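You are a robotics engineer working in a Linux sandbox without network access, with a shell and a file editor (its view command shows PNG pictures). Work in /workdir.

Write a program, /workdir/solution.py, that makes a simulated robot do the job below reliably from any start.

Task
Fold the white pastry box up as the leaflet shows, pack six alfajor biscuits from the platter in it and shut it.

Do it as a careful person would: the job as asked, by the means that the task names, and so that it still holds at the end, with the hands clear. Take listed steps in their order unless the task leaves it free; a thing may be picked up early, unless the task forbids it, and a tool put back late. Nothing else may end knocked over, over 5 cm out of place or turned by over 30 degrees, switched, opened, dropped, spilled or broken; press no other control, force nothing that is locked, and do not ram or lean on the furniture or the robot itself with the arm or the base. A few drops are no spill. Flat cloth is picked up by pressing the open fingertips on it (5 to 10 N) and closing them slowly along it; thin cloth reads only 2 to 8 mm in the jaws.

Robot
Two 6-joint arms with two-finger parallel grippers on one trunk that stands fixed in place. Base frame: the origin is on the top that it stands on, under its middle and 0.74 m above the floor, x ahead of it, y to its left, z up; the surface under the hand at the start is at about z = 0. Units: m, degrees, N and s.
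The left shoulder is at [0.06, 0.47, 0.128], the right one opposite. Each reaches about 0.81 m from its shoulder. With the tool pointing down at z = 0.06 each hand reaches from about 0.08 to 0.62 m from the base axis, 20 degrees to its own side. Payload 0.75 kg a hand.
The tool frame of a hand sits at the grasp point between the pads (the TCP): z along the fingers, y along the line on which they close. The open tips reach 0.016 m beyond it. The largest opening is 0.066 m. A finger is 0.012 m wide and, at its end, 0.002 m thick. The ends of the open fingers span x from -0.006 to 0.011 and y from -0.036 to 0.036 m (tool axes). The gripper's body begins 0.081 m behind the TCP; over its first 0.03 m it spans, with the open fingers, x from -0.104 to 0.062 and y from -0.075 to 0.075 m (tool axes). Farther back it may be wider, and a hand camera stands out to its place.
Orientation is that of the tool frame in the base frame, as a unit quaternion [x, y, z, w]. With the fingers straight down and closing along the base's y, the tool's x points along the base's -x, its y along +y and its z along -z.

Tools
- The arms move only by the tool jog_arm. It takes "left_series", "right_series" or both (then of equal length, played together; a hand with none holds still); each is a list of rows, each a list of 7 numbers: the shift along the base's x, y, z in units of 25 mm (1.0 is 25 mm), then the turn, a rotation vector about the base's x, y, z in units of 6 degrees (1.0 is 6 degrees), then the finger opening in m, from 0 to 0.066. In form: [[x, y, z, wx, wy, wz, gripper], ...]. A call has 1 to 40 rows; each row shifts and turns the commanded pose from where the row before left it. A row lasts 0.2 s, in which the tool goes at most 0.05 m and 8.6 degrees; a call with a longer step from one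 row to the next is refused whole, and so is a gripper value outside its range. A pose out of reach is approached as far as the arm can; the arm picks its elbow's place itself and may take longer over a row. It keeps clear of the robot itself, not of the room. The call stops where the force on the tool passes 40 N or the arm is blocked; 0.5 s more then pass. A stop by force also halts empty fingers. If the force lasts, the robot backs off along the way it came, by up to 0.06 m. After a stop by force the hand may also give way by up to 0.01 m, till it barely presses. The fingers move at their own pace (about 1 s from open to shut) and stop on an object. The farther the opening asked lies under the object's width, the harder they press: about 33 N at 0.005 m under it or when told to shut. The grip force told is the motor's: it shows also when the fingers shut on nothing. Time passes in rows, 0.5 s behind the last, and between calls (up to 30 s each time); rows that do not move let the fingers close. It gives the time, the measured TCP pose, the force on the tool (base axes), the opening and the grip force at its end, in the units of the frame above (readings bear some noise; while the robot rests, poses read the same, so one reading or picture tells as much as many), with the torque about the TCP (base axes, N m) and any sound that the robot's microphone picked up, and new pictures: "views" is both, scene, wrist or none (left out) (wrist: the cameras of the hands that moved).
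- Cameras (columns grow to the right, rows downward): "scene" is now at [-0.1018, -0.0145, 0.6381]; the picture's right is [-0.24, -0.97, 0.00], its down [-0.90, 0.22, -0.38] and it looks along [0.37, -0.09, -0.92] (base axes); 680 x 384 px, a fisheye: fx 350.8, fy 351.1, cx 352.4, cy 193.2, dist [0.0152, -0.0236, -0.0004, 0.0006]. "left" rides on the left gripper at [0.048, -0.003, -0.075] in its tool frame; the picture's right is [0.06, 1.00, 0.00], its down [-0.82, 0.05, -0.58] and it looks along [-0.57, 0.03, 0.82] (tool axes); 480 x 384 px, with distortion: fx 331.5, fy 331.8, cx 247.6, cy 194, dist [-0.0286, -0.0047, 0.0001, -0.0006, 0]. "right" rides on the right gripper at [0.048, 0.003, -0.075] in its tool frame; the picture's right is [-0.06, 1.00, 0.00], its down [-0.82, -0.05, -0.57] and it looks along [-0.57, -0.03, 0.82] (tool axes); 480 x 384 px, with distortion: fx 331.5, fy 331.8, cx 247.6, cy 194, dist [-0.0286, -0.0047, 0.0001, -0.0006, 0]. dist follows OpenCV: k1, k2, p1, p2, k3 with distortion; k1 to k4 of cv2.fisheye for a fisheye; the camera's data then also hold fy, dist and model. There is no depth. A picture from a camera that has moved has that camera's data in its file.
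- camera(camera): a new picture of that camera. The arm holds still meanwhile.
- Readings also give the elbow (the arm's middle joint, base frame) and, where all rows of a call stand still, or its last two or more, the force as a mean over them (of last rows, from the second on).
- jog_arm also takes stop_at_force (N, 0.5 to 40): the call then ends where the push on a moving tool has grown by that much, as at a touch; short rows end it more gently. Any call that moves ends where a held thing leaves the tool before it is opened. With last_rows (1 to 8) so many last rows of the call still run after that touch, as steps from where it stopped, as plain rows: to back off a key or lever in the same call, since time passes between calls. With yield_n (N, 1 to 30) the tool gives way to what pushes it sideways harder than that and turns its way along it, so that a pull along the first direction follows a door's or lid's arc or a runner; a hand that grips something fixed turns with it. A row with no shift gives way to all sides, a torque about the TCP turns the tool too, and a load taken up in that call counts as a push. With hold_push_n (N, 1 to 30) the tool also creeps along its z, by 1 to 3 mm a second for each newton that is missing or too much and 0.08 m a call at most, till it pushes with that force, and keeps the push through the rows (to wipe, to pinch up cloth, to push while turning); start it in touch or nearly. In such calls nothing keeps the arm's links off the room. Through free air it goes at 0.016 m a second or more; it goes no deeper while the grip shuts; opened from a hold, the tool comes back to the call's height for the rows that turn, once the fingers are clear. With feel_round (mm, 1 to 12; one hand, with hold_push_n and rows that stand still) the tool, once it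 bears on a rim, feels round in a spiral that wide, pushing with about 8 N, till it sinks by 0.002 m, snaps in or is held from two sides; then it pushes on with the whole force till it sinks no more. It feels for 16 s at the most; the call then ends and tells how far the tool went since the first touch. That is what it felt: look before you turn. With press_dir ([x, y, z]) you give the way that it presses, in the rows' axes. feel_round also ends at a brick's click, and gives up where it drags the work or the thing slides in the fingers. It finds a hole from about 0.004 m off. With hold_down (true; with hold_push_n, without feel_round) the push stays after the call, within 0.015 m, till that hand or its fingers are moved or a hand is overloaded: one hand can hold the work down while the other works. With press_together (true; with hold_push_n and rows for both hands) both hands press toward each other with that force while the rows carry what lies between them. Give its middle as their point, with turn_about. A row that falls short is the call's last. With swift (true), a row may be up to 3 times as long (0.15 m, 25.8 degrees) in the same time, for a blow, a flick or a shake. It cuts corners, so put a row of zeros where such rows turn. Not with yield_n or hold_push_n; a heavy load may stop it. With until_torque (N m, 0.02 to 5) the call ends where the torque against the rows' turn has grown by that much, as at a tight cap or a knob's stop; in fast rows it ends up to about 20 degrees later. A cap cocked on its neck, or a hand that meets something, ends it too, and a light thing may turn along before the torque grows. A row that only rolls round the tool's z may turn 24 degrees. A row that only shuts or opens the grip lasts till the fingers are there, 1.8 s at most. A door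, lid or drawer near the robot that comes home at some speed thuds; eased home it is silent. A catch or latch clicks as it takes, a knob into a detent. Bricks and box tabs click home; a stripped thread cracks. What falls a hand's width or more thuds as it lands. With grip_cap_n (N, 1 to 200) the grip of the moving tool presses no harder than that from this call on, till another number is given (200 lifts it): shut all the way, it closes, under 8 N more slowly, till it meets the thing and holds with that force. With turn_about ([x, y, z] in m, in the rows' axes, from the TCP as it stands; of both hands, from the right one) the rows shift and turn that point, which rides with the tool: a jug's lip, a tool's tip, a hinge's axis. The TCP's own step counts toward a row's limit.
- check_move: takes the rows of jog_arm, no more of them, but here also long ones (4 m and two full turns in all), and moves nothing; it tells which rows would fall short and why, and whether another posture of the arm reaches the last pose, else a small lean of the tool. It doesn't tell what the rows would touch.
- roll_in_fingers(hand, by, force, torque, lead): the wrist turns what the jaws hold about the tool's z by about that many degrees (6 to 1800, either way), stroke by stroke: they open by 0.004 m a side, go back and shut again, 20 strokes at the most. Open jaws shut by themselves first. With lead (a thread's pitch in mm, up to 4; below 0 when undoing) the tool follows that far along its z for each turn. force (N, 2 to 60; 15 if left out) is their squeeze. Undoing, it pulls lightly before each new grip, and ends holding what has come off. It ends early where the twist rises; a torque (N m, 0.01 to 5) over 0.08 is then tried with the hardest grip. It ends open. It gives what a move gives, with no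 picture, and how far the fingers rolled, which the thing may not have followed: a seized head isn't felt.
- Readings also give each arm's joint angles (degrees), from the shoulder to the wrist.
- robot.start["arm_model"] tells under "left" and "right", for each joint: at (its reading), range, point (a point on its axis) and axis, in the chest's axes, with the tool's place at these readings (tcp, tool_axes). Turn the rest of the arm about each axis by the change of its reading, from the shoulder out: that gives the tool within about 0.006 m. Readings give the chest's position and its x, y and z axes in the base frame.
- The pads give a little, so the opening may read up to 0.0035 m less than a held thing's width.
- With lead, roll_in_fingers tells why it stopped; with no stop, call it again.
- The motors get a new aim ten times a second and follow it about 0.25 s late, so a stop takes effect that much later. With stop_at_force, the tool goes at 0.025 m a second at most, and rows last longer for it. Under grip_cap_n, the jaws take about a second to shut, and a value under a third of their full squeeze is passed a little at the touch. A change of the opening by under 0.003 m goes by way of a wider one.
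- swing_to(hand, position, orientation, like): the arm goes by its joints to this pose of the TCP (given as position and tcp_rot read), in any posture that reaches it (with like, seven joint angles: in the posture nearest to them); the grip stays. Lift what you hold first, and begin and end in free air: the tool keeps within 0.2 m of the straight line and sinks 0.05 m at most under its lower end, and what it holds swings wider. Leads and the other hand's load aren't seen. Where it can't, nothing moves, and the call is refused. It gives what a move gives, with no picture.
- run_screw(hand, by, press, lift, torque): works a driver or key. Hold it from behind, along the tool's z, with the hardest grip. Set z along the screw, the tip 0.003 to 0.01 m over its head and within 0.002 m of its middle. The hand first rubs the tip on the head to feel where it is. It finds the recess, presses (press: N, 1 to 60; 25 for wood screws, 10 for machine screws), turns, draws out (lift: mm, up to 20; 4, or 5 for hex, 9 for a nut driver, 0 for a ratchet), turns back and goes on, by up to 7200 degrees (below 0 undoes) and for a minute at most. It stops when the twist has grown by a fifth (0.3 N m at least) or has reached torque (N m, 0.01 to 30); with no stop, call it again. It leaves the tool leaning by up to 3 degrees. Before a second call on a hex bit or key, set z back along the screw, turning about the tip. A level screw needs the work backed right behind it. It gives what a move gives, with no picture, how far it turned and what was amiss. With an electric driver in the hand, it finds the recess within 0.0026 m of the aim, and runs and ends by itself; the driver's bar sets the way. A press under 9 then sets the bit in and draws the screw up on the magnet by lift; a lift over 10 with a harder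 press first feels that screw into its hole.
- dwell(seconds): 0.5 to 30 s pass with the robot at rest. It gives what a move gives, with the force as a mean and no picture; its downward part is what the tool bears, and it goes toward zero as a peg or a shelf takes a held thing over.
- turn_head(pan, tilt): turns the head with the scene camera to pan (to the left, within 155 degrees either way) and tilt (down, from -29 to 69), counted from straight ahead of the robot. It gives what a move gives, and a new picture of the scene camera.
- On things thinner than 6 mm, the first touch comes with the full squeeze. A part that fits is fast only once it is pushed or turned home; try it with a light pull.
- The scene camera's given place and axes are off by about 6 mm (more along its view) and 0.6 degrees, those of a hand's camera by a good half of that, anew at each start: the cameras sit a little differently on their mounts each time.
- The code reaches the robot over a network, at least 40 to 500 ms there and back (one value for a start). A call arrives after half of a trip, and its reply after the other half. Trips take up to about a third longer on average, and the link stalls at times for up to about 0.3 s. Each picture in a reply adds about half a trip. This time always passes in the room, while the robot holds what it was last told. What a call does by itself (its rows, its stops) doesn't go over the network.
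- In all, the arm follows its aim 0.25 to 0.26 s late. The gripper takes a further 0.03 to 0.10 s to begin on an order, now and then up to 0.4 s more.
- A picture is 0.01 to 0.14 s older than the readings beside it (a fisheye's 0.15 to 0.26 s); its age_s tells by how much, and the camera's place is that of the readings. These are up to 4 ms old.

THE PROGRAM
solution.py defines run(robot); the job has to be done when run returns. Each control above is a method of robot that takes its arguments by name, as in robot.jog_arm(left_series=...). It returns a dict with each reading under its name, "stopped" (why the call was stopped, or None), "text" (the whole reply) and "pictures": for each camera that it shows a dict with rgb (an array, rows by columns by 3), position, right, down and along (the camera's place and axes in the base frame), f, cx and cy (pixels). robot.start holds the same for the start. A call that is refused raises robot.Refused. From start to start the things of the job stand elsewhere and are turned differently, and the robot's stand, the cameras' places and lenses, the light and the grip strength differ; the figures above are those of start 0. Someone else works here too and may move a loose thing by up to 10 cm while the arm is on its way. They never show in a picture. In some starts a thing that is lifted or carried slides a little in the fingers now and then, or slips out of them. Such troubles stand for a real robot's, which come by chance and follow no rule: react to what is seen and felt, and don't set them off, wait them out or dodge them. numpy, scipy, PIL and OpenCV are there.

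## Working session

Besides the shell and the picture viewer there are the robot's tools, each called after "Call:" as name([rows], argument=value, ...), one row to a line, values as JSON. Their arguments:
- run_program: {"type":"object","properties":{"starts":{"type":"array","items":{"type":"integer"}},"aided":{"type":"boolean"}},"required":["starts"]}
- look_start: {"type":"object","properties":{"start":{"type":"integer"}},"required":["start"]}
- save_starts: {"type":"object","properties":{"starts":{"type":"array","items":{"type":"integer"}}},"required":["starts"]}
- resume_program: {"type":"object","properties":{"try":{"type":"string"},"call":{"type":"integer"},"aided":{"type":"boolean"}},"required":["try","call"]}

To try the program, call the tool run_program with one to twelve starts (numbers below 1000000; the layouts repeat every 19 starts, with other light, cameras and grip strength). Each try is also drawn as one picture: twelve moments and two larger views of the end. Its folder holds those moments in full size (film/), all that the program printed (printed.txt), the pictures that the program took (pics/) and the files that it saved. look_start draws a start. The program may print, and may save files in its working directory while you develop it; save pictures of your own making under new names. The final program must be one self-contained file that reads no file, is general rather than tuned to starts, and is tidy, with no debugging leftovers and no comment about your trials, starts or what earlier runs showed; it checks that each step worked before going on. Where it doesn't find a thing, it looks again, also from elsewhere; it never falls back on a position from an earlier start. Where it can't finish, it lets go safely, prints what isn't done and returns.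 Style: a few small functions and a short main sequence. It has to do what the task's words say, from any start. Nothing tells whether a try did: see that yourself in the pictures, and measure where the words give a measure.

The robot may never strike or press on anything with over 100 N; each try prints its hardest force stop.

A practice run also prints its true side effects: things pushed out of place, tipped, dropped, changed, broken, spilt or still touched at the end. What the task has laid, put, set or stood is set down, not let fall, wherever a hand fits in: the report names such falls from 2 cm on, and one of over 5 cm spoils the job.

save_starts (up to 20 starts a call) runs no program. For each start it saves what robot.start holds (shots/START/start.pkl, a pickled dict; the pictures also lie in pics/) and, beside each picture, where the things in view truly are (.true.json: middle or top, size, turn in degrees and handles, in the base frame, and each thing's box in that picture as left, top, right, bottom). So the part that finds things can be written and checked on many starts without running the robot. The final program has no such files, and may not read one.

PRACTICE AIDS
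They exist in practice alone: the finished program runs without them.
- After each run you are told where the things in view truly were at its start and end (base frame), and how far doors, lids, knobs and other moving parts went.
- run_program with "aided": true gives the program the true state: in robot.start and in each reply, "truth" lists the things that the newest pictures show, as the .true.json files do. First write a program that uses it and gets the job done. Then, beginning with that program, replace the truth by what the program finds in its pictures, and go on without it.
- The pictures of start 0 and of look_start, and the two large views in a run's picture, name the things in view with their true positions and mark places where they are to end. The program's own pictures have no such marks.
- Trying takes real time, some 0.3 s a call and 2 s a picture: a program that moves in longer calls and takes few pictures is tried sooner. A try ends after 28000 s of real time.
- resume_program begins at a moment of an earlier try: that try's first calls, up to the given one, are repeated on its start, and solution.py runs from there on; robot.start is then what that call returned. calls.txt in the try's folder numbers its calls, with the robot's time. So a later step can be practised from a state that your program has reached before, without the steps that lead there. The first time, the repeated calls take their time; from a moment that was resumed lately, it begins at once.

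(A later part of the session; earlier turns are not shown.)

```bash
cd /workdir; cat > dev/act.sh <<'E'
# bash dev/act.sh RUN START PATTERN [Nth] [width]: log of the Nth action matching the pattern
awk -v pat="## $3" -v n=${4:-1} '/^## /{p=0; if(index($0,pat)==1 && ++c==n) p=1} p{print}' runs/$1_start$2/log.txt | grep -v "park\|>lift\| lift " | sed -E "s/^([0-9]+) t[0-9]+ [^ ]*/\1/; s/  */ /g; s/\(the readings.*one\)*//; s/ b\([^)]*\)//g; s/the force on the tool passed its limit/FORCE/; ${NOE:+s/ e\([^)]*\)//g}" | cut -c1-${5:-140}
E
NOE=1 bash dev/act.sh 056 10 shut_lid; NOE=1 bash dev/act.sh 056 11 shut_lid | tail -17; bash dev/act.sh 056 7 shut_lid | head -8;  bash dev/act.sh 056 6 shut_lid | sed -n 4,6p
```

```text
## shut_lid 0
316 F(224 40 65) f(2 0 4) g44 | 
317 F(224 40 57) f(2 -3 22) g44 | 
318 K(258 -273 110) f(2 0 5) g66 | 
319 K(249 -190 43) f(-4 -3 -3) g66 | BW=44 T=1
320 K(245 -157 71) f(-1 -2 -9) g66 | L=2 BW=61
321 K(242 -128 82) f(-2 -6 -2) g66 | L=4 BW=77
322 K(239 -102 86) f(-5 -7 1) g66 | L=6 FBE=90 BW=90 NBE=90
323 K(237 -84 83) f(-5 -9 2) g66 | L=24
324 K(236 -74 78) f(-6 -10 1) g66 | L=39
325 K(235 -67 71) f(-5 -10 2) g66 | L=52
326 K(235 -63 64) f(-6 -13 5) g66 | L=58 F=50 T=0
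327 F(223 48 124) f(-3 8 1) g44 | F=49
328 F(223 45 114) f(0 1 3) g44 K(235 -63 64) f(-2 -7 3) g66 |
329 F(224 41 107) f(-4 7 2) g44 K(235 -63 64) f(-2 -5 2) g66 | L=59 F=64
330 F(224 35 101) f(-2 8 3) g44 K(235 -63 64) f(-1 -7 2) g66 | F=79
331 F(225 32 92) f(-2 10 3) g44 K(235 -62 63) f(-5 -12 4) g66 | L=65 F=89 FBE=89 BW=87 NBE=89
332 F(224 34 80) f(1 3 4) g44 K(235 -60 60) f(-5 -10 2) g66 | L=72 F=90
333 F(224 37 68) f(-4 12 13) g44 K(235 -59 58) f(-8 -22 9) g65 | L=74 F=88 BW=86 WT=82 IW=97
334 F(224 38 61) f(-7 16 18) g44 K(234 -58 56) f(-10 -26 13) g64 | F=91 BW=87 WT=90 IW=89
335 F(221 63 73) f(4 -8 -4) g44 | L=78 F=52 FBE=90 BW=90 WT=92 FW=89 IW=88 NBE=90 B(228 -15 186)
336 K(234 -56 53) f(-5 -8 2) g66 | L=84 F=45
337 K(234 -56 50) f(-4 -13 8) g66 | L=86 F=31
338 K(234 -55 47) f(-5 -14 11) g66 | L=87 F=22 B(229 -12 186)
339 K(234 -55 47) f(0 -6 -1) g66 | L=86 F=27 FW=90
342 box (232 -13 187) moved (1.7 6.7 0.8) err (2.9 -1.7 1.0) share 0.52 BW 50/52 L 51/50
334 K(235 -72 78) f(-4 -9 2) g66 | L=41
335 K(234 -66 71) f(-4 -10 1) g66 | L=53
336 K(234 -62 64) f(-4 -18 8) g66 | L=58
337 F(222 49 125) f(-2 8 1) g44 | FBE=91 F=44 NBE=91 B(233 -16 187)
338 F(222 47 116) f(0 0 2) g44 K(234 -62 64) f(-2 -6 4) g66 | 
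339 F(223 43 107) f(1 4 4) g44 K(234 -62 64) f(-2 -5 4) g66 | FBE=90 L=59 F=60 NBE=90
340 F(223 37 101) f(-2 10 3) g44 K(234 -62 64) f(-2 -6 4) g66 | F=80
341 F(224 33 92) f(-5 11 3) g44 K(234 -61 63) f(-4 -10 2) g66 | FBE=89 L=68 F=82 BW=86 NBE=89
342 F(223 36 80) f(-1 4 5) g44 K(234 -59 60) f(-5 -12 2) g66 | L=74 BW=85
343 F(223 38 68) f(-4 12 14) g44 K(234 -57 58) f(-7 -22 10) g65 | L=75 BW=86
344 F(223 39 61) f(-6 18 19) g44 K(234 -56 56) f(-8 -31 14) g64 | 
345 F(220 64 73) f(4 -8 -4) g44 | FBE=90 L=79 F=48 BW=90 NBE=90
346 K(233 -55 53) f(-4 -11 3) g66 | L=85 F=40
347 K(233 -54 50) f(-4 -13 7) g66 | L=86 F=30 B(234 -14 187)
348 K(233 -54 47) f(-5 -16 14) g66 | L=87 F=18 B(234 -11 187)
349 K(233 -54 47) f(1 1 3) g66 | L=86 F=27 B(234 -10 187)
352 box (232 -8 187) moved (2.7 9.7 0.3) err (-2.0 1.6 -0.4) share 0.54 BW 50/87 L 48/50
## shut_lid 0
338 F(224 40 65) e(-0.8 0.6 1.3) f(0 0 4) g44 | 
339 F(224 40 57) e(0.3 0.1 0.2) f(1 0 20) g44 | 
340 K(262 -272 110) e(0.7 0.6 4.1) f(0 -1 3) g66 |
341 K(264 -241 80) e(0.0 0.0 0.0) f(3 -3 -3) g66 stopped in row 8 (right hand): FORCE at 62 N  | FW=90 NFE=91 B(238 -17 188)
PRINT shut lid: stopped in row 8 (right hand): FORCE at 62 N 
342 F(221 82 97) e(0.2 -4.7 5.3) f(4 -9 -2) g44 K(267 -284 114) e(0.2 0.7 4.9) f(1 0 -6) g66 | NFE=90
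345 box (234 -15 188) moved (2.6 4.6 1.4) err (-3.5 2.2 0.5) share 0.63 BW 34/36 L 3/-0
373 K(260 -271 110) e(-0.8 -2.0 -8.2) f(2 0 5) g66 | 
374 K(260 -241 78) e(0.0 0.0 0.0) f(1 -2 -4) g66 stopped in row 7 (right hand): FORCE at 71 N  | WT=82 IW=97 L=-1 B(233 -13 188)
PRINT shut lid: stopped in row 7 (right hand): FORCE at 71 N 
```

```bash
cd /workdir; wc -l src/*.py; cat src/g_lid.py
```

```text
  197 src/a_arm.py
  140 src/b_box.py
  255 src/c_see.py
  151 src/d_rig.py
  168 src/e_prep.py
  169 src/f_fold.py
  130 src/g_lid.py
  113 src/h_pack.py
   96 src/z_main.py
 1419 total
# ---------------------------------------------------------------- the lid

def fold_wing(rig, side):
    box, sign, name = rig.box, SIDES[side], side + ' wing'
    hold(rig, rig.front, (-20 * sign, 165), box.tool((0, 1), 35, (1, 0), (0, 1)), opening=24)
    if box.angle[name] < 22:
        peel(rig, name, 41.7, 10.5, (-sign, 0), top=36)
    bend(rig, name, 41.7, box.tool((-sign, 0), 20, (1, 0), (0, -1)), 176, along=25.5)


def upright(box, lean, way=-1):
    """Tool axes that lean and close in the box's lengthwise plane, pointing to its front (-1) or its back (1)."""
    return box.tool((0, way), lean, (0, 1), (-1, 0))


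def fold_flap(rig):
    box = rig.box
    hold(rig, rig.front, (0, 155), upright(box, 33, 1))
    if box.angle['flap'] < 22:
        peel(rig, 'flap', 42, 0, (0, -1), top=40, opening=30, camera=(-1, 0))
    bend(rig, 'flap', 42, upright(box, 30), 98)


def lid_point(wall, lid, length=122.5):
    """The point (y, z) so far along the lid, for these angles of the back wall and the lid."""
    return [66.8, CARD / 2] + 50 * heading(wall) + length * heading(wall + lid)


def lift_lid(rig):
    """Lifts the lid by its flap, so that it stays far enough off the table for a finger."""
    def grip(wall, lid, flap, opening=0, out=0, rows=1):
        tip = lid_point(wall, lid) + (20 + out) * heading(wall + lid + flap)
        return Aim(box.at(0, *tip), upright(box, 90 - wall - lid - flap), opening, rows=rows)
    box, arm, flap = rig.box, rig.back, rig.box.angle['flap']
    rig.over(arm, *grip(0, 0, flap, 26, out=30)[:3])
    rig.go(arm, grip(0, 0, flap, 26))
    rig.go(arm, grip(0, 0, flap, rows=4))
    for quarter in np.linspace(0, 1, 13)[1:].reshape(4, 3):
        rig.go(arm, *[grip(52 * t, 18 * t, flap - 8 * t) for t in quarter], step=15)
    rig.go(arm, *[grip(19 + 33 * t, 5 + 13 * t, flap - 8 * t) for t in (.8, .6, .4, .2, 0)])
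    rig.go(arm, grip(19, 5, flap, 26, rows=3), grip(19, 5, flap, 26, out=32))
    box.angle.update({'back wall': 17, 'lid': 4})


def raise_back(rig):
    """Pushes the back wall upright from under the lid; let go, it comes about half way back."""
    def at(wall, lid, lean, force=0, gap=0):
        face = max(107 - lean, wall + lid)
        normal = heading(face + 90)
        tip = lid_point(wall, lid) - 59 * heading(face) - (3.5 + gap) * normal
        return Aim(box.at(0, *tip), upright(box, lean), 0, box.axes @ [0, *force * normal])
    box, arm = rig.box, rig.back
    hold(rig, rig.front, (0, -6), upright(box, 25, 1))
    if box.angle['back wall'] + box.angle['lid'] < 19:
        lift_lid(rig)
    rig.over(arm, box.at(0, 250, 135), upright(box, 30), 0, height=135)
    rig.go(arm, Aim(box.at(0, 266, 80), upright(box, 53)), Aim(box.at(0, 256, 26)), Aim(box.at(0, 212, 22)))
    for stage in ((26, 5, 53, 1), (33, 6, 56, 2), (45, 9, 58, 2), (58, 10, 55, 3), (72, 11, 52, 4), (84, 12, 50, 5),
                  (90, 12, 50, 6)):
        rig.go(arm, at(*stage), step=10)
    rig.go(arm, *[at(*stage, gap=2) for stage in ((75, 10, 50), (60, 7, 54), (45, 3, 58), (36, 0, 58))], step=15)
    rig.go(arm, Aim(box.at(0, 225, 90), upright(box, 50)), Aim(box.at(0, 255, 110), upright(box, 25)))
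    box.angle.update({'back wall': 41, 'lid': 3})


def push_lid(box, wall, lid, length, lean, force=0, gap=0, rows=1):
    """The aim that has the upper of the open fingers against the outside of the lid."""
    normal = heading(max(107 - lean, wall + lid) + 90)
    back = CARD / 2 + gap + 2 * (wall + lid + lean < 180)
    tip = lid_point(wall, lid, length) - back * normal + 33 * heading(-lean)
    return Aim(box.at(0, *tip), upright(box, lean), 66, box.axes @ [0, *force * normal], rows)


def straddle_lid(box, lid, force=2):
    """The aim that has one finger on the upright back wall and the other on the lid."""
    low, along = np.array([68.5, 42]), heading(90 + lid)
    start = lid_point(90, lid, 0) + CARD / 2 * heading(lid) - low
    span = start + along * (np.sqrt((start @ along)**2 + 66**2 - start @ start) - start @ along)
    return Aim(box.at(0, *low + span / 2), upright(box, np.degrees(np.arctan2(span[1], -span[0]))), 66,
               box.axes @ [0, *force * heading(180 + lid)], 2)


def press_flap(box, lid, flap, radius, force=0, gap=0):
    """The aim that has the fingertips on the outside of the flap while the back wall is upright."""
    normal = heading(180 + lid + flap)
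    tip = lid_point(90, lid) + radius * heading(90 + lid + flap) - (CARD + gap) * normal
    return Aim(box.at(0, *tip), box.tool((0, 1), 55, (1, 0), (0, 1)), 44, box.axes @ [0, *force * normal], 2)


def shut_lid(rig):
    """The back hand swings the lid over while the front hand first holds the box and then tucks the flap in."""
    box, front, back = rig.box, rig.front, rig.back
    wall, lid, flap = (box.angle[name] for name in ('back wall', 'lid', 'flap'))
    rig.over(front, box.at(0, -60, 65), box.tool((0, 1), 45, (1, 0), (0, 1)), 44, height=80)
    rig.go(front, Aim(box.at(0, -60, 57), rows=2), Aim(force=-22 * UP))
    rig.over(back, box.at(0, 255, 110), upright(box, 25), 66, height=110)
    rig.go(back, Aim(box.at(0, 225, 80), upright(box, 50)), push_lid(box, wall, lid, 66, 59, gap=10, rows=4),
           push_lid(box, wall, lid, 62, 59))
    for stage in ((58, 8, 62, 59, 2), (72, 12, 62, 59, 3), (84, 16, 62, 56, 4), (90, 24, 61, 52, 4),
                  (90, 38, 61, 47, 3), (90, 48, 60, 42, 3)):
        rig.go(back, push_lid(box, *stage), step=10)
    rig.go(back, straddle_lid(box, 55))
    ready = press_flap(box, 55, flap, 32, gap=10)
    rig.go(front, Aim(rows=2), Aim(box.at(0, -95, 70)), Aim(box.at(0, -100, 125), ready.axes), ready)
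    for lid, *stage in ((55, flap, 32, 0), (55, max(flap, 68), 31, 2), (55, 85, 30, 3), (58, 97, 28, 3), (64, 99, 27, 3),
                        (70, 99, 26, 3), (74, 97, 25, 3)):
        rig.together({front: [press_flap(box, lid, *stage)], back: [straddle_lid(box, lid)]})
    rig.go(front, Aim(front.planned()[0] + box.axes @ [0, -25, 12], rows=3))
    for lid in (80, 85, 91):
        rig.go(back, straddle_lid(box, lid, 5))
    rig.go(back, Aim(rows=3))
    box.angle.update({'back wall': 89, 'lid': 93, 'flap': 86})


def lid_angle(box, view):
    """Of a lid that is nearly shut: the angle that best puts its far rim where the picture turns from card to wood."""
    def contrast(lid):
        rim = np.array([box.at(-87, *lid_point(88, lid, length)) for length in range(50, 121, 5)])
        return view.contrast(rim, -2 * box.axes[:, 0])
    return max(range(60, 97, 2), key=contrast)


def press_lid(rig):
    """Presses a lid home whose flap is already in the box."""
    box, arm = rig.box, rig.front
    rig.over(arm, box.at(0, -30, 100), box.tool((0, 1), 15, (1, 0), (0, 1)), 44, height=110)
    rig.go(arm, Aim(box.at(0, -35, 50), force=-4 * UP), Aim(force=-4 * UP, rows=3), step=8)
    rig.go(arm, Aim(box.at(0, -35, 62), rows=5))
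```

```bash
cd /workdir; cat src/z_main.py src/d_rig.py
```

```text
# ---------------------------------------------------------------- the job

# Where the box is worked on (x, y, yaw), so that both hands have room.
TRAY_PLACE, WING_PLACE, LID_PLACE = np.array([[243, -130, 180.], [185, -22, 180], [235, -22, 187]])
RAISED_WAYS = [{'back wall': wall, 'lid': lid} for wall in range(0, 60, 3) for lid in (-2, 2, 6)]
SHUT_WAYS = [{'back wall': wall, 'lid': lid} for wall in range(34, 91, 4) for lid in range(0, wall + 8, 3)]


def sweep(name):
    """The ways that one panel may stand."""
    lowest = -45 if 'ear' in name else 57 if 'side' in name else 0
    return [{name: angle} for angle in range(lowest, 112, 3)]


def side_ways(side):
    """The ways that a side may stand before its ears are folded; an upright one has them bent outward."""
    return [{f'{side} side': angle, f'{side} front ear': ear, f'{side} back ear': ear}
            for angle in range(0, 106, 3) for ear in [np.interp(angle, [62, 84], [0, -33])]]


def work(rig, place, action, arguments, least, *choices):
    """Repeats an action, with the box at this place, till a picture shows the panels at their least angles."""
    rig.effort = 0
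    for _ in range(6):
        bring_box(rig, place)
        trouble = rig.attempt(action, *arguments, choices=choices or [sweep(name) for name in least])
        if all(rig.box.angle[name] >= angle for name, angle in least.items()):
            return
        if "robot's body" in trouble:
            place = place + [12, 10, 0]
        else:
            rig.effort = np.clip(rig.effort + (-1 if trouble else 1), -1, 3)
    raise Trouble(f'the {" and the ".join(least)} will not stay folded')


def lock_front(rig):
    """Rolls the front wall over the ears and presses it down till both of its tabs have clicked."""
    rig.clicks = 0
    for effort in range(6):
        if rig.box.angle['inner wall'] < 90:
            work(rig, TRAY_PLACE, fold_front, [], {'inner wall': 90}, FRONT_WAYS)
        rig.effort = effort
        if rig.clicks < 2:
            rig.attempt(press_front, choices=[FRONT_WAYS])
        if rig.clicks >= 2:
            return rig.box.angle.update(FRONT_WAYS[-1])
    raise Trouble('the tabs of the front wall do not click in')


def fold_tray(rig):
    for side, place in (('far', FIRST_PLACE), ('near', TRAY_PLACE)):
        work(rig, place, fold_side, [side], {f'{side} side': 70}, side_ways(side))
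    for end in ('back', 'front'):
        for side in SIDES:
            ear = f'{side} {end} ear'
            work(rig, TRAY_PLACE, fold_ear, [side, end], {ear: 70}, sweep(f'{side} side'), sweep(ear))
    work(rig, TRAY_PLACE, square_sides, [], {'far side': 76, 'near side': 76})
    lock_front(rig)
    rig.box.angle.update({f'{side} {part}': 90 for side in SIDES for part in ('side', 'front ear')})


def fold_lid(rig):
    for side in SIDES:
        work(rig, WING_PLACE, fold_wing, [side], {f'{side} wing': 80})
    work(rig, LID_PLACE, fold_flap, [], {'flap': 30})
    work(rig, LID_PLACE, raise_back, [], {'back wall': 30}, RAISED_WAYS, sweep('flap'))


def shut(rig):
    box, pressed = rig.box, False
    for _ in range(7):
        nearly = box.angle['back wall'] + box.angle['lid'] > 150
        if nearly and pressed and lid_angle(box, rig.scene) >= 88:
            return
        rig.attempt(press_lid if nearly else shut_lid, choices=[SHUT_WAYS])
        pressed = nearly
    raise Trouble('the lid will not stay shut')


def get_ready(rig):
    calibrate(rig, 3)
    bring_box(rig, FIRST_PLACE)
    calibrate(rig, len(SURVEY))


def run(robot):
    left = {get_ready: 'squaring the blank up', fold_tray: 'folding the tray', fold_lid: 'folding the lid',
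            pack: 'packing the biscuits', shut: 'shutting the box'}
    try:
        rig = begin(robot)
        for step in list(left):
            step(rig)
            del left[step]
        print('The box is folded, packed with six biscuits and shut.')
    except Trouble as trouble:
        print(f'Stopped: {trouble}. Not done: {", ".join(left.values())}.')
# ---------------------------------------------------------------- the robot at the box

class Rig:
    """The two arms, the cameras and what is known of the box.

    The front hand is on the platter's side, where the box's front will be; the back hand is on the lid's side.
    """

    def __init__(self, robot, reply, flip=1):
        self.robot, self.reply, self.mirror = robot, reply, np.diag([1., flip, 1.])
        self.front, self.back = self.arms = Arm(1, self.mirror, reply), Arm(-1, self.mirror, reply)
        self.head = np.zeros(6)      # shift and turn of the scene camera
        self.box = Box([200, 0, 0])
        self.scene = None            # the latest view of the scene camera
        self.clicks = 0              # heard so far
        self.effort = 0              # how much harder than at first the present step is tried

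    def other(self, arm):
        return self.back if arm is self.front else self.front

    def jog(self, rows, options):
        """Sends rows for both arms. Gives the reason if they were not played to their end."""
        try:
            series = {arm.name + '_series': rows[:, i].tolist() for i, arm in enumerate(self.arms)}
            self.reply = self.robot.jog_arm(**series, **options)
        except self.robot.Refused as refusal:
            return f'refused: {refusal}'
        self.clicks += str(self.reply.get('heard')).count('click')
        stop = self.reply['stopped'] or ' '.join(key for key in self.reply if 'reach' in key)
        for arm in self.arms:
            arm.read(self.reply)
            if stop:
                arm.sent = chain(arm.side, arm.reading)[:2]
        return stop

    def play(self, paths, free=False, **options):
        """Takes the arms along their paths together. Free paths touch nothing."""
        count = max(map(len, paths.values()))
        full = [paths.get(arm) or arm.path(Aim(force=arm.force)) for arm in self.arms]
        for arm in paths:
            for aim in paths[arm]:
                joints_for(arm.side, aim.place - aim.axes @ FINGERTIP, aim.axes)
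        done = slips = 0
        while done < count:
            rows, sources = [], []
            while done < count and len(rows) < 32:
                row = np.array([arm.row(path[min(done, len(path) - 1)]) for arm, path in zip(self.arms, full)])
                parts = int(max(size(row[:, :3]).max() / 1.95, size(row[:, 3:6]).max() / 1.4)) + 1
                row[:, :6] /= parts
                rows, sources, done = rows + [row] * parts, sources + [done] * parts, done + 1
            stop = self.jog(np.array(rows), options)
            if 'left the tool' in stop and slips < 3:
                done, slips = sources[int(stop.split()[3]) - 1], slips + 1
            elif stop:
                for arm in self.arms:
                    arm.anchor()
                raise Trouble(stop)
        for arm in paths if free else ():
            arm.learn()

    def go(self, arm, *aims, step=25, swing=5.5, **options):
        self.play({arm: arm.path(*aims, step=step, swing=swing)}, **options)

    def together(self, aims, step=25, swing=5.5, **options):
        self.play({arm: arm.path(*aims[arm], step=step, swing=swing) for arm in aims}, **options)

    def travel(self, arm, place, axes, opening, height=72):
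        """Aims that lead up to a clear height, over to the place and down to it."""
        start, start_axes = arm.planned()
        ends = np.array([[*p[:2], max(height, p[2])] for p in (start, place)])
        first, last = (joints_for(arm.side, p - a @ FINGERTIP, a) for p, a in zip(ends, (start_axes, axes)))
        count = int(max(size(ends[1] - ends[0]) / 32, np.degrees(size(rotvec(axes @ start_axes.T))) / 7,
                        np.degrees(abs(last - first).max()) / 7.5)) + 1
        across = [Aim(ends[0] + t * (ends[1] - ends[0]), chain(arm.side, first + t * (last - first))[1], opening)
                  for t in np.arange(1, count + 1) / count]
        rise = [Aim(start + 6 * UP, rows=2), Aim(ends[0])] if start[2] < height - 6 else []
        return [*[Aim(rows=2)] * int(arm.force.any()), *rise, *across, Aim(place, rows=4)]

    def over(self, arm, place, axes, opening, height=72):
        self.go(arm, *self.travel(arm, place, axes, opening, height), step=35, swing=8, free=True)

    def lift(self, *arms, height=72):
        self.together({arm: [*[Aim(rows=2)] * int(arm.force.any()),
                             Aim(np.maximum(arm.planned()[0], [-np.inf, -np.inf, height]))] for arm in arms}, free=True)

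    def park(self, *arms):
        """Takes hands out of each other's way and out of the scene camera's view of the box."""
        aims = {}
        for arm in arms:
            axes = np.array([[0, -1., 0], [-1, 0, 0], [0, 0, -1]]) * [arm.side, arm.side, 1] * [-1, -1, 1]
            place = np.array([280, 280 if arm is self.front else -370, 150.])
            aims[arm] = self.travel(arm, place, axes, 40, max(72, arm.planned()[0][2]))
        self.together(aims, step=35, swing=8, free=True)

    def view(self, arm=None):
        """A new picture of the scene camera, or of an arm's hand camera."""
        name = arm.name if arm else 'scene'
        picture = self.robot.camera(camera=name)['pictures'][name]
        return View(picture, self.mirror, arm.mount if arm else self.head, self.arms, arm)

    def find_box(self, *choices):
        """Brings the box's pose up to date, searching the whole table if it isn't where it was, and gauges it."""
        def fitted(trust, *beginnings):
            box = deepcopy(self.box)
            for begin_with in beginnings:
                begin_with(box, self.scene)
            for _ in range(2):
                gauge(box, self.scene, choices)
                share = track(box, self.scene, (4, 3, 2, 2))
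            return trust * gauge(box, self.scene, ()), share, box
        for least in (.42, .33, .25):
            self.scene = self.view()
            fits = [fitted(1), fitted(1, track)]
            if max(share for _, share, _ in fits) < .5:
                fits.append(fitted(.8, search, track))
            _, share, box = max(fits, key=lambda fit: fit[0])
            if share > least:
                self.box.pose[:] = box.pose
                return self.box.angle.update(box.angle)
            self.park(*self.arms)
        raise Trouble('the box is not to be seen')

    def let_go(self):
        """Opens hands that grip something and draws them back the way the fingers point."""
        self.together({arm: [Aim(opening=min(66, arm.width + 30 * (arm.width > arm.opening + 1)), rows=4),
                             Aim(arm.planned()[0] - 55 * arm.planned()[1][:, 2])] for arm in self.arms}, step=15)

    def attempt(self, action, *arguments, choices=()):
        """Does an action as far as it goes, takes both hands away and looks at the box. Tells what stopped it."""
        troubles = ''
        for _ in range(4):
            try:
                if troubles:
                    self.let_go()
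                else:
                    action(self, *arguments)
                self.lift(*self.arms)
                self.park(*self.arms)
                break
            except Trouble as trouble:
                print(f'{action.__name__.replace("_", " ")}: {trouble}')
                troubles += str(trouble)
        self.find_box(*choices)
        return troubles

    def look_at(self, arm, point, distance, axes):
        """A picture of a point from the hand camera, with the fingers open."""
        self.over(arm, point + axes @ (FINGERTIP - HAND_CAMERA - distance * HAND_CAMERA_AXIS), axes, 66, height=62)
        return self.view(arm)
```

```bash
cd /workdir; cat src/f_fold.py src/e_prep.py
```

```text
# ---------------------------------------------------------------- folding the tray

SIDES = {'far': -1, 'near': 1}
FRONT_WAYS = [dict(zip(('front wall', 'wall top', 'inner wall'), angles)) for angles in (
    (0, 0, 0), (15, 0, 0), (30, 2, 2), (42, 2, 2), (48, 25, 3), (50, 45, 10), (52, 55, 38), (90, 80, 99))]


def hold(rig, arm, spot, axes, opening=0, force=26):
    """Presses the box on the table at a spot of it, till the arm reads about this force."""
    rig.over(arm, rig.box.at(*spot, CARD + 7), axes, opening, height=68)
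    rig.go(arm, Aim(rig.box.at(*spot, CARD), rows=2), Aim(force=-(force - 11) * UP))
    for _ in range(3):
        if abs(force - arm.felt[2]) > 3:
            arm.brace[2] -= np.clip(force - arm.felt[2], -8, 8)
            rig.go(arm, Aim(force=arm.force))


def peel(rig, name, length, along, inward, top=32, opening=66, camera=(0, -1)):
    """Pushes on the edge of a flat panel with one fingertip and raises it till it stays a little off the table."""
    def at(angle, gap=0, push=0, lift=0, rows=1):
        fold = turn(np.radians(angle) * np.cross(out, up))
        return Aim(hinge + fold @ ((length + gap) * out) + (arm.table - CARD / 2) * up + opening / 2 * across,
                   axes, opening, fold @ (lift * up - push * out), rows)
    arm, push, down = rig.back, 17 + 2 * rig.effort, 3 + rig.effort
    hinge, out, up = rig.box.hinge(name, along)
    axes = rig.box.tool(inward, 12, inward, camera)
    across, arm.table = -axes[:, 1] * np.sign(axes[:, 1] @ out), 0
    rig.over(arm, at(0, gap=7).place + 7 * up, axes, opening)
    rig.go(arm, at(0, gap=6.5, lift=-4, rows=3))
    arm.table = np.clip(arm.measured()[0][2] - arm.planned()[0][2], -2, 4)
    rig.front.brace += 10 * out
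    rig.go(arm, at(0, push=push, lift=-down, rows=5))
    push += np.clip(push + 4 - arm.felt @ out, 0, 7)
    rig.go(arm, at(0, push=push, lift=-down, rows=2), at(0, push=push, lift=2, rows=4),
           *[at(a, push=push, lift=3) for a in np.arange(4, top + 1, 4)])
    rig.front.brace -= 10 * out
    rig.go(arm, Aim(rows=4), at(top, gap=10))


def behind(hinge, angle, radius, axes, force=0, gap=0, rows=1):
    """The aim that has the shut fingertips behind a panel when it stands at this angle."""
    point, out, up = hinge
    normal = up * cos(angle) - out * sin(angle)
    back = CARD / 2 + gap + abs(normal @ axes[:, :2]) @ [5.75, 2]
    return Aim(point + radius * (out * cos(angle) + up * sin(angle)) - back * normal, axes, 0, force * normal, rows)


def bend(rig, name, length, axes, top, along=0, slow=1):
    """Gets under a raised panel and folds it to the top angle, of which it keeps about half."""
    arm = rig.back
    point, out, up = rig.box.hinge(name, along)
    hinge, low = (point + arm.table * up, out, up), point + (arm.table + .7) * up
    rig.over(arm, low + (length + 9) * out + up, axes, 0)
    rig.go(arm, Aim(low + (length + 4) * out, rows=2), Aim(low + (length - 4) * out, force=-3 * out, rows=2))
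    rig.go(arm, *[behind(hinge, a, length - min(9, 2 + a / 3), axes, 6) for a in range(15, 91, 15)])
    rig.go(arm, *[behind(hinge, a, length - 9, axes, np.interp(a, [130, 150, 175], [6, 11, 12]), rows=slow if a > 130 else 1)
                  for a in np.arange(top, 90, -6)[::-1]])
    rig.go(arm, *[behind(hinge, a, length - 12, axes, gap=3) for a in np.linspace(top, .45 * top, 8)[1:]])
    rig.box.angle[name] = .547 * min(top, 172) - 4.4


def fold_side(rig, side):
    box, sign, name = rig.box, SIDES[side], side + ' side'
    hold(rig, rig.front, (-44 * sign, -15), box.tool((0, 1), 25, (1, 0), (0, 1)), opening=30)
    if box.angle[name] < 22:
        peel(rig, name, 50.4, 5, (-sign, 0))
    bend(rig, name, 50.4, box.tool((-sign, 0), 20, (1, 0), (0, -1)), 158, along=35, slow=4)


def fold_ear(rig, side, end):
    """Sweeps an ear round with a low fingertip, the hand leaning so that nothing else of it touches."""
    def axes(angle):
        lean = [-sign * np.interp(angle, [-40, 10, 45, 110], [0, 25, 22, 0]),
                np.interp(angle, [-40, 45], [20, 25]) if end == 'front'
                else -np.interp(angle, [-40, 45, 90, 140], [3, 22, 20, 3])]
        return box.tool(lean, size(lean), (0, 1), (-1 if end == 'front' else -sign, 0))

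    def at(angle, posture, **options):
        hinge = box.hinge(name, sign * np.interp(angle, [-40, 20, 90], [3, -13, -7]))
        return behind(hinge, angle, np.interp(angle, [-40, 30], [40, 49]), axes(posture), **options)
    box, sign, name = rig.box, SIDES[side], f'{side} {end} ear'
    top = 168 if end == 'front' else 173
    arm, holder = rig.arms if end == 'front' else rig.arms[::-1]
    spot, toward, lean = ((-50 * sign, 22), .4, 17) if end == 'front' else ((-44 * sign, -40), .25, 33)
    hold(rig, holder, spot, box.tool((toward * sign, holder.side), lean, (0, 1), (-sign, 0)), force=21)
    rig.over(arm, *at(-80, -80)[:3])
    rig.go(arm, *[at(a, a, force=2) for a in np.linspace(-60, 60, 9)])
    rig.go(arm, *[at(a, a, force=2) for a in np.linspace(60, top, 9)[1:]])
    rig.go(arm, *[at(a, 180, gap=3) for a in np.linspace(top, 80, 6)[1:]])
    box.angle[name] = 88


def square_sides(rig):
    """Pushes both sides upright again; folding the ears has spread them."""
    box = rig.box
    work = {rig.back: (box.hinge('far side'), box.tool((1, -.5), 17, (0, 1), (1, 0))),
            rig.front: (box.hinge('near side'), box.tool((-1, 1.5), 20, (0, 1), (-1, 0)))}
    for arm, (hinge, axes) in work.items():
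        rig.over(arm, *behind(hinge, 62, 42, axes, gap=11)[:3])
    rig.together({arm: [behind(hinge, a, 38, axes, 2) for a in (70, 78, 86, 93, 93)] for arm, (hinge, axes) in work.items()})
    rig.together({arm: [behind(hinge, a, 38, axes, gap=2) for a in (88, 80, 70)] for arm, (hinge, axes) in work.items()})
    box.angle.update({'far side': 87, 'near side': 87})


def front_finger(box, out, up, lean, opening=0, force=(0, 0), rows=1):
    """The aim that has the upper fingertip so far out and up from the front wall's hinge."""
    hinge, *plane = box.hinge('front wall', 10)
    return Aim(hinge + ([out, up] - opening / 2 * heading(180 - lean)) @ plane,
               box.tool((0, 1), lean, (0, 1), (-1, 0)), opening, np.asarray(force) @ plane, rows)


def raise_front(rig):
    """The back hand tips the tray, so that the front hand gets under the flat strip and swings it up."""
    def under(wall):
        lean = np.interp(wall, [42, 78], [45, 25])
        return front_finger(box, *103 * heading(wall) - 26 * heading(106 - lean) + [2, 0], lean)
    box, front, back = rig.box, rig.front, rig.back
    rig.go(back, on_far_side(box, 11 + 2 * rig.effort, rows=5))
    rig.over(front, *front_finger(box, 118, 24, 45)[:3])
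    rig.go(front, front_finger(box, 90, 22, 45, rows=3), under(30))
    rig.together({front: [under(wall) for wall in (33, 36, 39, 42)],
                  back: [on_far_side(box, rows=4), on_far_side(box, force=8)]})
    rig.go(front, *[under(wall) for wall in range(48, 79, 6)], front_finger(box, 2, 75, 25, 54, rows=5))


def roll_front(rig, tips):
    """Rolls the inner wall over the ears with the upper finger, then pinches its foot to the front wall."""
    box, arm = rig.box, rig.front
    rig.go(arm, *[front_finger(box, *tip, 25, 54, (-3, -1)) for tip in (*tips, (-34, 60), (-43, 53))], step=12)
    for stage in ((-45, 40, 22, 50), (-41, 27, 17, 44), (-36, 15, 11, 38), (-30, 6, 5, 32), (-20, 4, 3, 22), (-9, 4, 2, 10)):
        rig.go(arm, front_finger(box, *stage, (0, -6 - rig.effort), rows=2))
    rig.go(arm, Aim(opening=0, force=arm.force, rows=3))
    box.angle.update(FRONT_WAYS[-1 if 5 < arm.width < 13 else -2])
    rig.go(arm, Aim(rows=2), Aim(opening=50, rows=3))


def fold_front(rig):
    box, front, back = rig.box, rig.front, rig.back
    rig.over(back, *on_far_side(box, opening=40)[:3])
    rig.go(back, on_far_side(box, rows=6))
    if box.angle['wall top'] < 20:
        raise_front(rig)
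        roll_front(rig, ((-5, 74), (-10, 73), (-15, 70), (-24, 66)))
    else:
        rig.go(back, on_far_side(box, force=8))
        rig.over(front, *front_finger(box, 55, 62, 25, 54)[:3], height=90)
        roll_front(rig, ((0, 66), (-20, 64)))
    rig.lift(front)
    rig.go(back, Aim(opening=30, rows=4))


def seat_front(rig):
    """Squeezes the double wall lightly and slides the fingers down it, which draws the tabs into their slots."""
    box, arm = rig.box, rig.front
    rig.over(arm, box.at(0, -63, 32), box.tool((0, 1), 2, (0, 1), (-1, 0)), 36)
    rig.go(arm, Aim(opening=0), Aim(rows=6), grip_cap_n=12)
    rig.go(arm, Aim(box.at(0, -63, 14), force=-8 * UP), step=4)
    rig.go(arm, Aim(opening=30, rows=4), grip_cap_n=200)


def press_front(rig):
    """Presses the front wall down till its tabs click into the floor."""
    box, arm, x = rig.box, rig.front, (0, 0, -45, 45)[rig.effort % 4]
    if rig.effort:
        seat_front(rig)
    rig.over(arm, box.at(x, -61, 66), box.tool((0, 1), 12, (1, 0), (0, 1)), 0)
    rig.go(arm, Aim(box.at(x, -61, 54), rows=3), Aim(force=-12 * UP, rows=3))
    rig.go(arm, Aim(force=-24 * UP, rows=3))
    rig.go(arm, Aim(rows=2), Aim(box.at(x, -64, 66)), Aim(box.at(x, -120, 76)))
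# ---------------------------------------------------------------- getting ready

FIRST_PLACE = np.array([186, -140, 180.])      # x, y, yaw of the box while its far side is folded
FAR_LIMIT = 392                                # the box is kept nearer than this, on the table and off the leaflet

# Views of the flat blank: spot for the front hand and for the back hand, distance, and the arguments of Box.tool.
SURVEY = [((40, -60), (40, 80), 290, (0, 1), 10, (0, 1), (1, 0)),
          ((0, -40), (0, 20), 330, (0, 1), 5, (1, 0), (0, 1)),
          ((-40, -60), (-55, 55), 290, (0, 1), 10, (0, 1), (-1, 0)),
          ((-90, -120), (-100, 160), 180, (0, 1), 10, (0, 1), (-1, 0)),
          ((-90, -100), (-90, 10), 210, (0, 1), 38, (0, 1), (-1, 0)),
          ((-95, 90), (-95, -90), 240, (0, 1), 30, (1, 0), (0, 1)),
          ((-95, -90), (-95, 100), 190, (-1, 0), 20, (1, 0), (0, 1)),
          ((80, -90), (80, 100), 190, (1, 0), 20, (1, 0), (0, 1)),
          ((80, -120), (80, 125), 180, (0, 1), 10, (0, 1), (1, 0))]
ZERO_SPREAD = np.radians([.7, .6, .7, 2, 2, 3])
MOUNT_SPREAD = np.array([3.3, 2, 3.3, *np.radians([.35] * 3)])
HEAD_SPREAD = np.array([5, 5, 8, *np.radians([.5] * 3)])


def begin(robot):
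    """Clears the view, finds the platter's side and the flat blank."""
    rig = Rig(robot, robot.start)
    rig.park(*rig.arms)
    robot.turn_head(pan=0, tilt=64)
    rig.find_box()
    x, y, yaw = rig.box.pose
    if np.median(find_biscuits(rig.scene)[:5, 1]) < y:
        rig = Rig(robot, rig.reply, flip=-1)
        rig.box.pose[:] = x, -y, 180 - yaw
        rig.park(*rig.arms)
        rig.find_box()
    return rig


def survey(rig, arm, count):
    """Pictures of the blank from one hand, and their mean, in which only the fingers stay sharp."""
    nominal, way, views = Box(FIRST_PLACE), np.array([1, arm.side]), []
    for *spots, distance, toward, lean, closing, camera in SURVEY[:count]:
        axes = nominal.tool(toward * way, lean, closing, camera * way)
        try:
            views.append(rig.look_at(arm, nominal.at(*spots[arm is rig.back], 0), distance, axes))
        except Trouble as trouble:
            print(f'survey: {trouble}')
    rig.park(arm)
    if not views:
        raise Trouble('a hand does not get over the blank')
    fingers = copy(views[0])
    fingers.pale = np.mean([view.pale for view in views], 0)
    return views, fingers


def align_roughly(box, arm, views, fingers):
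    """First guesses for a hand camera's place on its mount and for the arm's zero errors."""
    seek(arm.mount[:3], MOUNT_SPREAD[:3],
         lambda width: fingers.contrast(FINGER_RIMS, INTO_FINGERS * (.6 + 1.5 * width), fingers.on_mount()))
    for reach in (10, 6, 4, 3):
        solve([(arm.mount, 0, MOUNT_SPREAD)], [finger_misses(fingers, reach)], reach / 3)
    edges = [(view, *visible_edges(box, view)[:2]) for view in views[:3]]
    seek(arm.zero, ZERO_SPREAD,
         lambda width: sum(view.contrast(points[::2], across[::2] * (2 + 8 * width)) for view, points, across in edges))


def calibrate(rig, count):
    """Fits the cameras' places and the joints' zero errors to so many pictures a hand of the flat blank."""
    box = rig.box
    for _ in range(3):
        views, hands, unknowns = [rig.scene], [], [(box.pose, box.pose.copy(), [10, 10, 4]), (rig.head, 0, HEAD_SPREAD)]
        for arm in rig.arms:
            own, fingers = survey(rig, arm, count)
            align_roughly(box, arm, own, fingers)
            views, hands = views + own, hands + [fingers]
            unknowns += [(arm.zero, 0, ZERO_SPREAD), (arm.mount, 0, MOUNT_SPREAD)]
            for reach in (14, 10, 7, 5, 3, 3, 2):
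                solve(unknowns, [edge_misses(box, view, reach) for view in views]
                      + [finger_misses(view, 3, weight=3 * count) for view in hands], reach / 3)
            arm.rezero()
        share = min(np.mean([edge_share(box, view, 3) for view in views if view.carrier is arm]) for arm in rig.arms)
        pose = box.pose.copy()
        rig.find_box()
        if share > .6 and size(box.pose - pose) < 2:
            return
    raise Trouble('the hand cameras do not agree on where the blank lies')


def platter_edge(view):
    """How near to the box's side of the table the platter comes."""
    biscuits = find_biscuits(view)[:6]
    biscuits = biscuits[biscuits[:, 3] > .6 * biscuits[0, 3], :2]
    centre, (width, length), angle = cv2.minAreaRect(np.float32(biscuits))
    return cv2.boxPoints((centre, (width + 76, length + 76), angle))[:, 1].min()


def clear_of(edge, box, pose):
    """The nearest pose with this yaw in which the box keeps off the platter and the far limit."""
    reach = ((box.rims()[0] - box.at(0, 0, 0)) @ box.axes @ yawed(pose[2]).T).max(0)
    return np.minimum(pose, [FAR_LIMIT - reach[0], edge - 12 - reach[1], np.inf])


def drag(rig, poses, spots):
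    """Presses the box with both hands at these spots of it and slides it through the poses."""
    def place(arm, pose):
        return Box(pose).at(*spots[arm], CARD)
    box, way = rig.box, [rig.box.pose.copy(), *poses]
    axes = {arm: Box(FIRST_PLACE).tool((0, arm.side), 22, (0, 1), (-1, 0)) for arm in rig.arms}
    rig.together({arm: rig.travel(arm, place(arm, box.pose) + 10 * UP, axes[arm], 0) for arm in rig.arms},
                 step=35, swing=8, free=True)
    rig.together({arm: [Aim(place(arm, box.pose), rows=2), Aim(force=-10 * UP)] for arm in rig.arms})
    rig.together({arm: [Aim(place(arm, pose), force=-10 * UP + 4 * unit(place(arm, pose) - place(arm, last) + 1e-6),
                            rows=max(size(place(a, pose) - place(a, last)) for a in rig.arms) // 12 + 1)
                        for last, pose in zip(way, way[1:])] for arm in rig.arms}, step=12)
    box.pose[:] = way[-1]


def press_spots(box, poses):
    """Where the hands press to slide the box through the poses: far apart, and where the arms have room."""
    def cramp(spot, side):
        places = tracks[spot]
        span = size(places - [60, 470 * side])
        return np.maximum(0, [140 - places[:, 0], places[:, 0] - 330, span - 610, 255 - span]).sum(0).max()

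    def merit(pair):
        apart = tracks[pair[0]] - tracks[pair[1]]
        return (min(size(apart[0]), 260) + 2 * min(apart[:, 1].min(), 120)
                - 4 * cramp(pair[0], 1) - 4 * cramp(pair[1], -1))
    spots = [(0, -6), (0, 160), (0, 215)]
    spots += [(s * x, y) for s in (-1, 1) for x, y in ((55, -145), (55, -92), (115, -88), (117, 0), (115, 90), (60, 165))]
    tracks = {spot: np.array([Box(pose).at(*spot, 0)[:2] for pose in [box.pose, *poses]]) for spot in spots}
    return max(permutations(spots, 2), key=merit)


def on_far_side(box, tilt=0, opening=0, force=0, rows=1):
    """The aim that has the fingers astride the far side, with the tray's front tipped up by so many degrees."""
    heel, tipped = box.at(0, 66.8, 0), turn(np.radians(-tilt) * box.axes[:, 0])
    return Aim(heel + tipped @ (box.at(-90, 22, 28) - heel) + tilt * UP,
               tipped @ box.tool((0, -1), 22, (1, 0), (0, 1)), opening, -force * UP, rows)


def carry(rig, pose):
    """Takes the box by its upright far side and draws it to the pose."""
    box, arm = rig.box, rig.back
    start, end = on_far_side(box), on_far_side(Box(pose))
    rig.over(arm, start.place, start.axes, 40)
    rig.go(arm, Aim(opening=0, rows=6))
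    rig.go(arm, Aim(start.place + 4 * UP, rows=2), Aim(end.place + 4 * UP, end.axes, rows=4), Aim(end.place + UP, rows=2),
           step=12, swing=3)
    box.pose[:] = pose
    rig.go(arm, Aim(opening=30, rows=4))


def bring_box(rig, goal):
    """Slides the box to the goal, stroke by stroke, unless it is there."""
    box = rig.box
    for stroke in range(9):
        edge = platter_edge(rig.scene)
        box.pose[2] = goal[2] + wrap(box.pose[2] - goal[2])
        miss = clear_of(edge, box, goal) - box.pose
        if abs(miss[0]) < 7 + stroke and abs(miss[1]) < 10 + stroke and abs(miss[2]) < 4 + stroke / 2:
            return
        swing = np.clip(1.15 * miss[2], -45, 45)
        poses = [clear_of(edge, box, [*goal[:2], box.pose[2] + t * swing]) for t in np.linspace(0, 1, 6)]
        if box.angle['far side'] > 60:
            rig.attempt(carry, clear_of(edge, box, goal))
        else:
            rig.attempt(drag, poses, dict(zip(rig.arms, press_spots(box, poses))))
    raise Trouble('the box does not slide to the working place')
```

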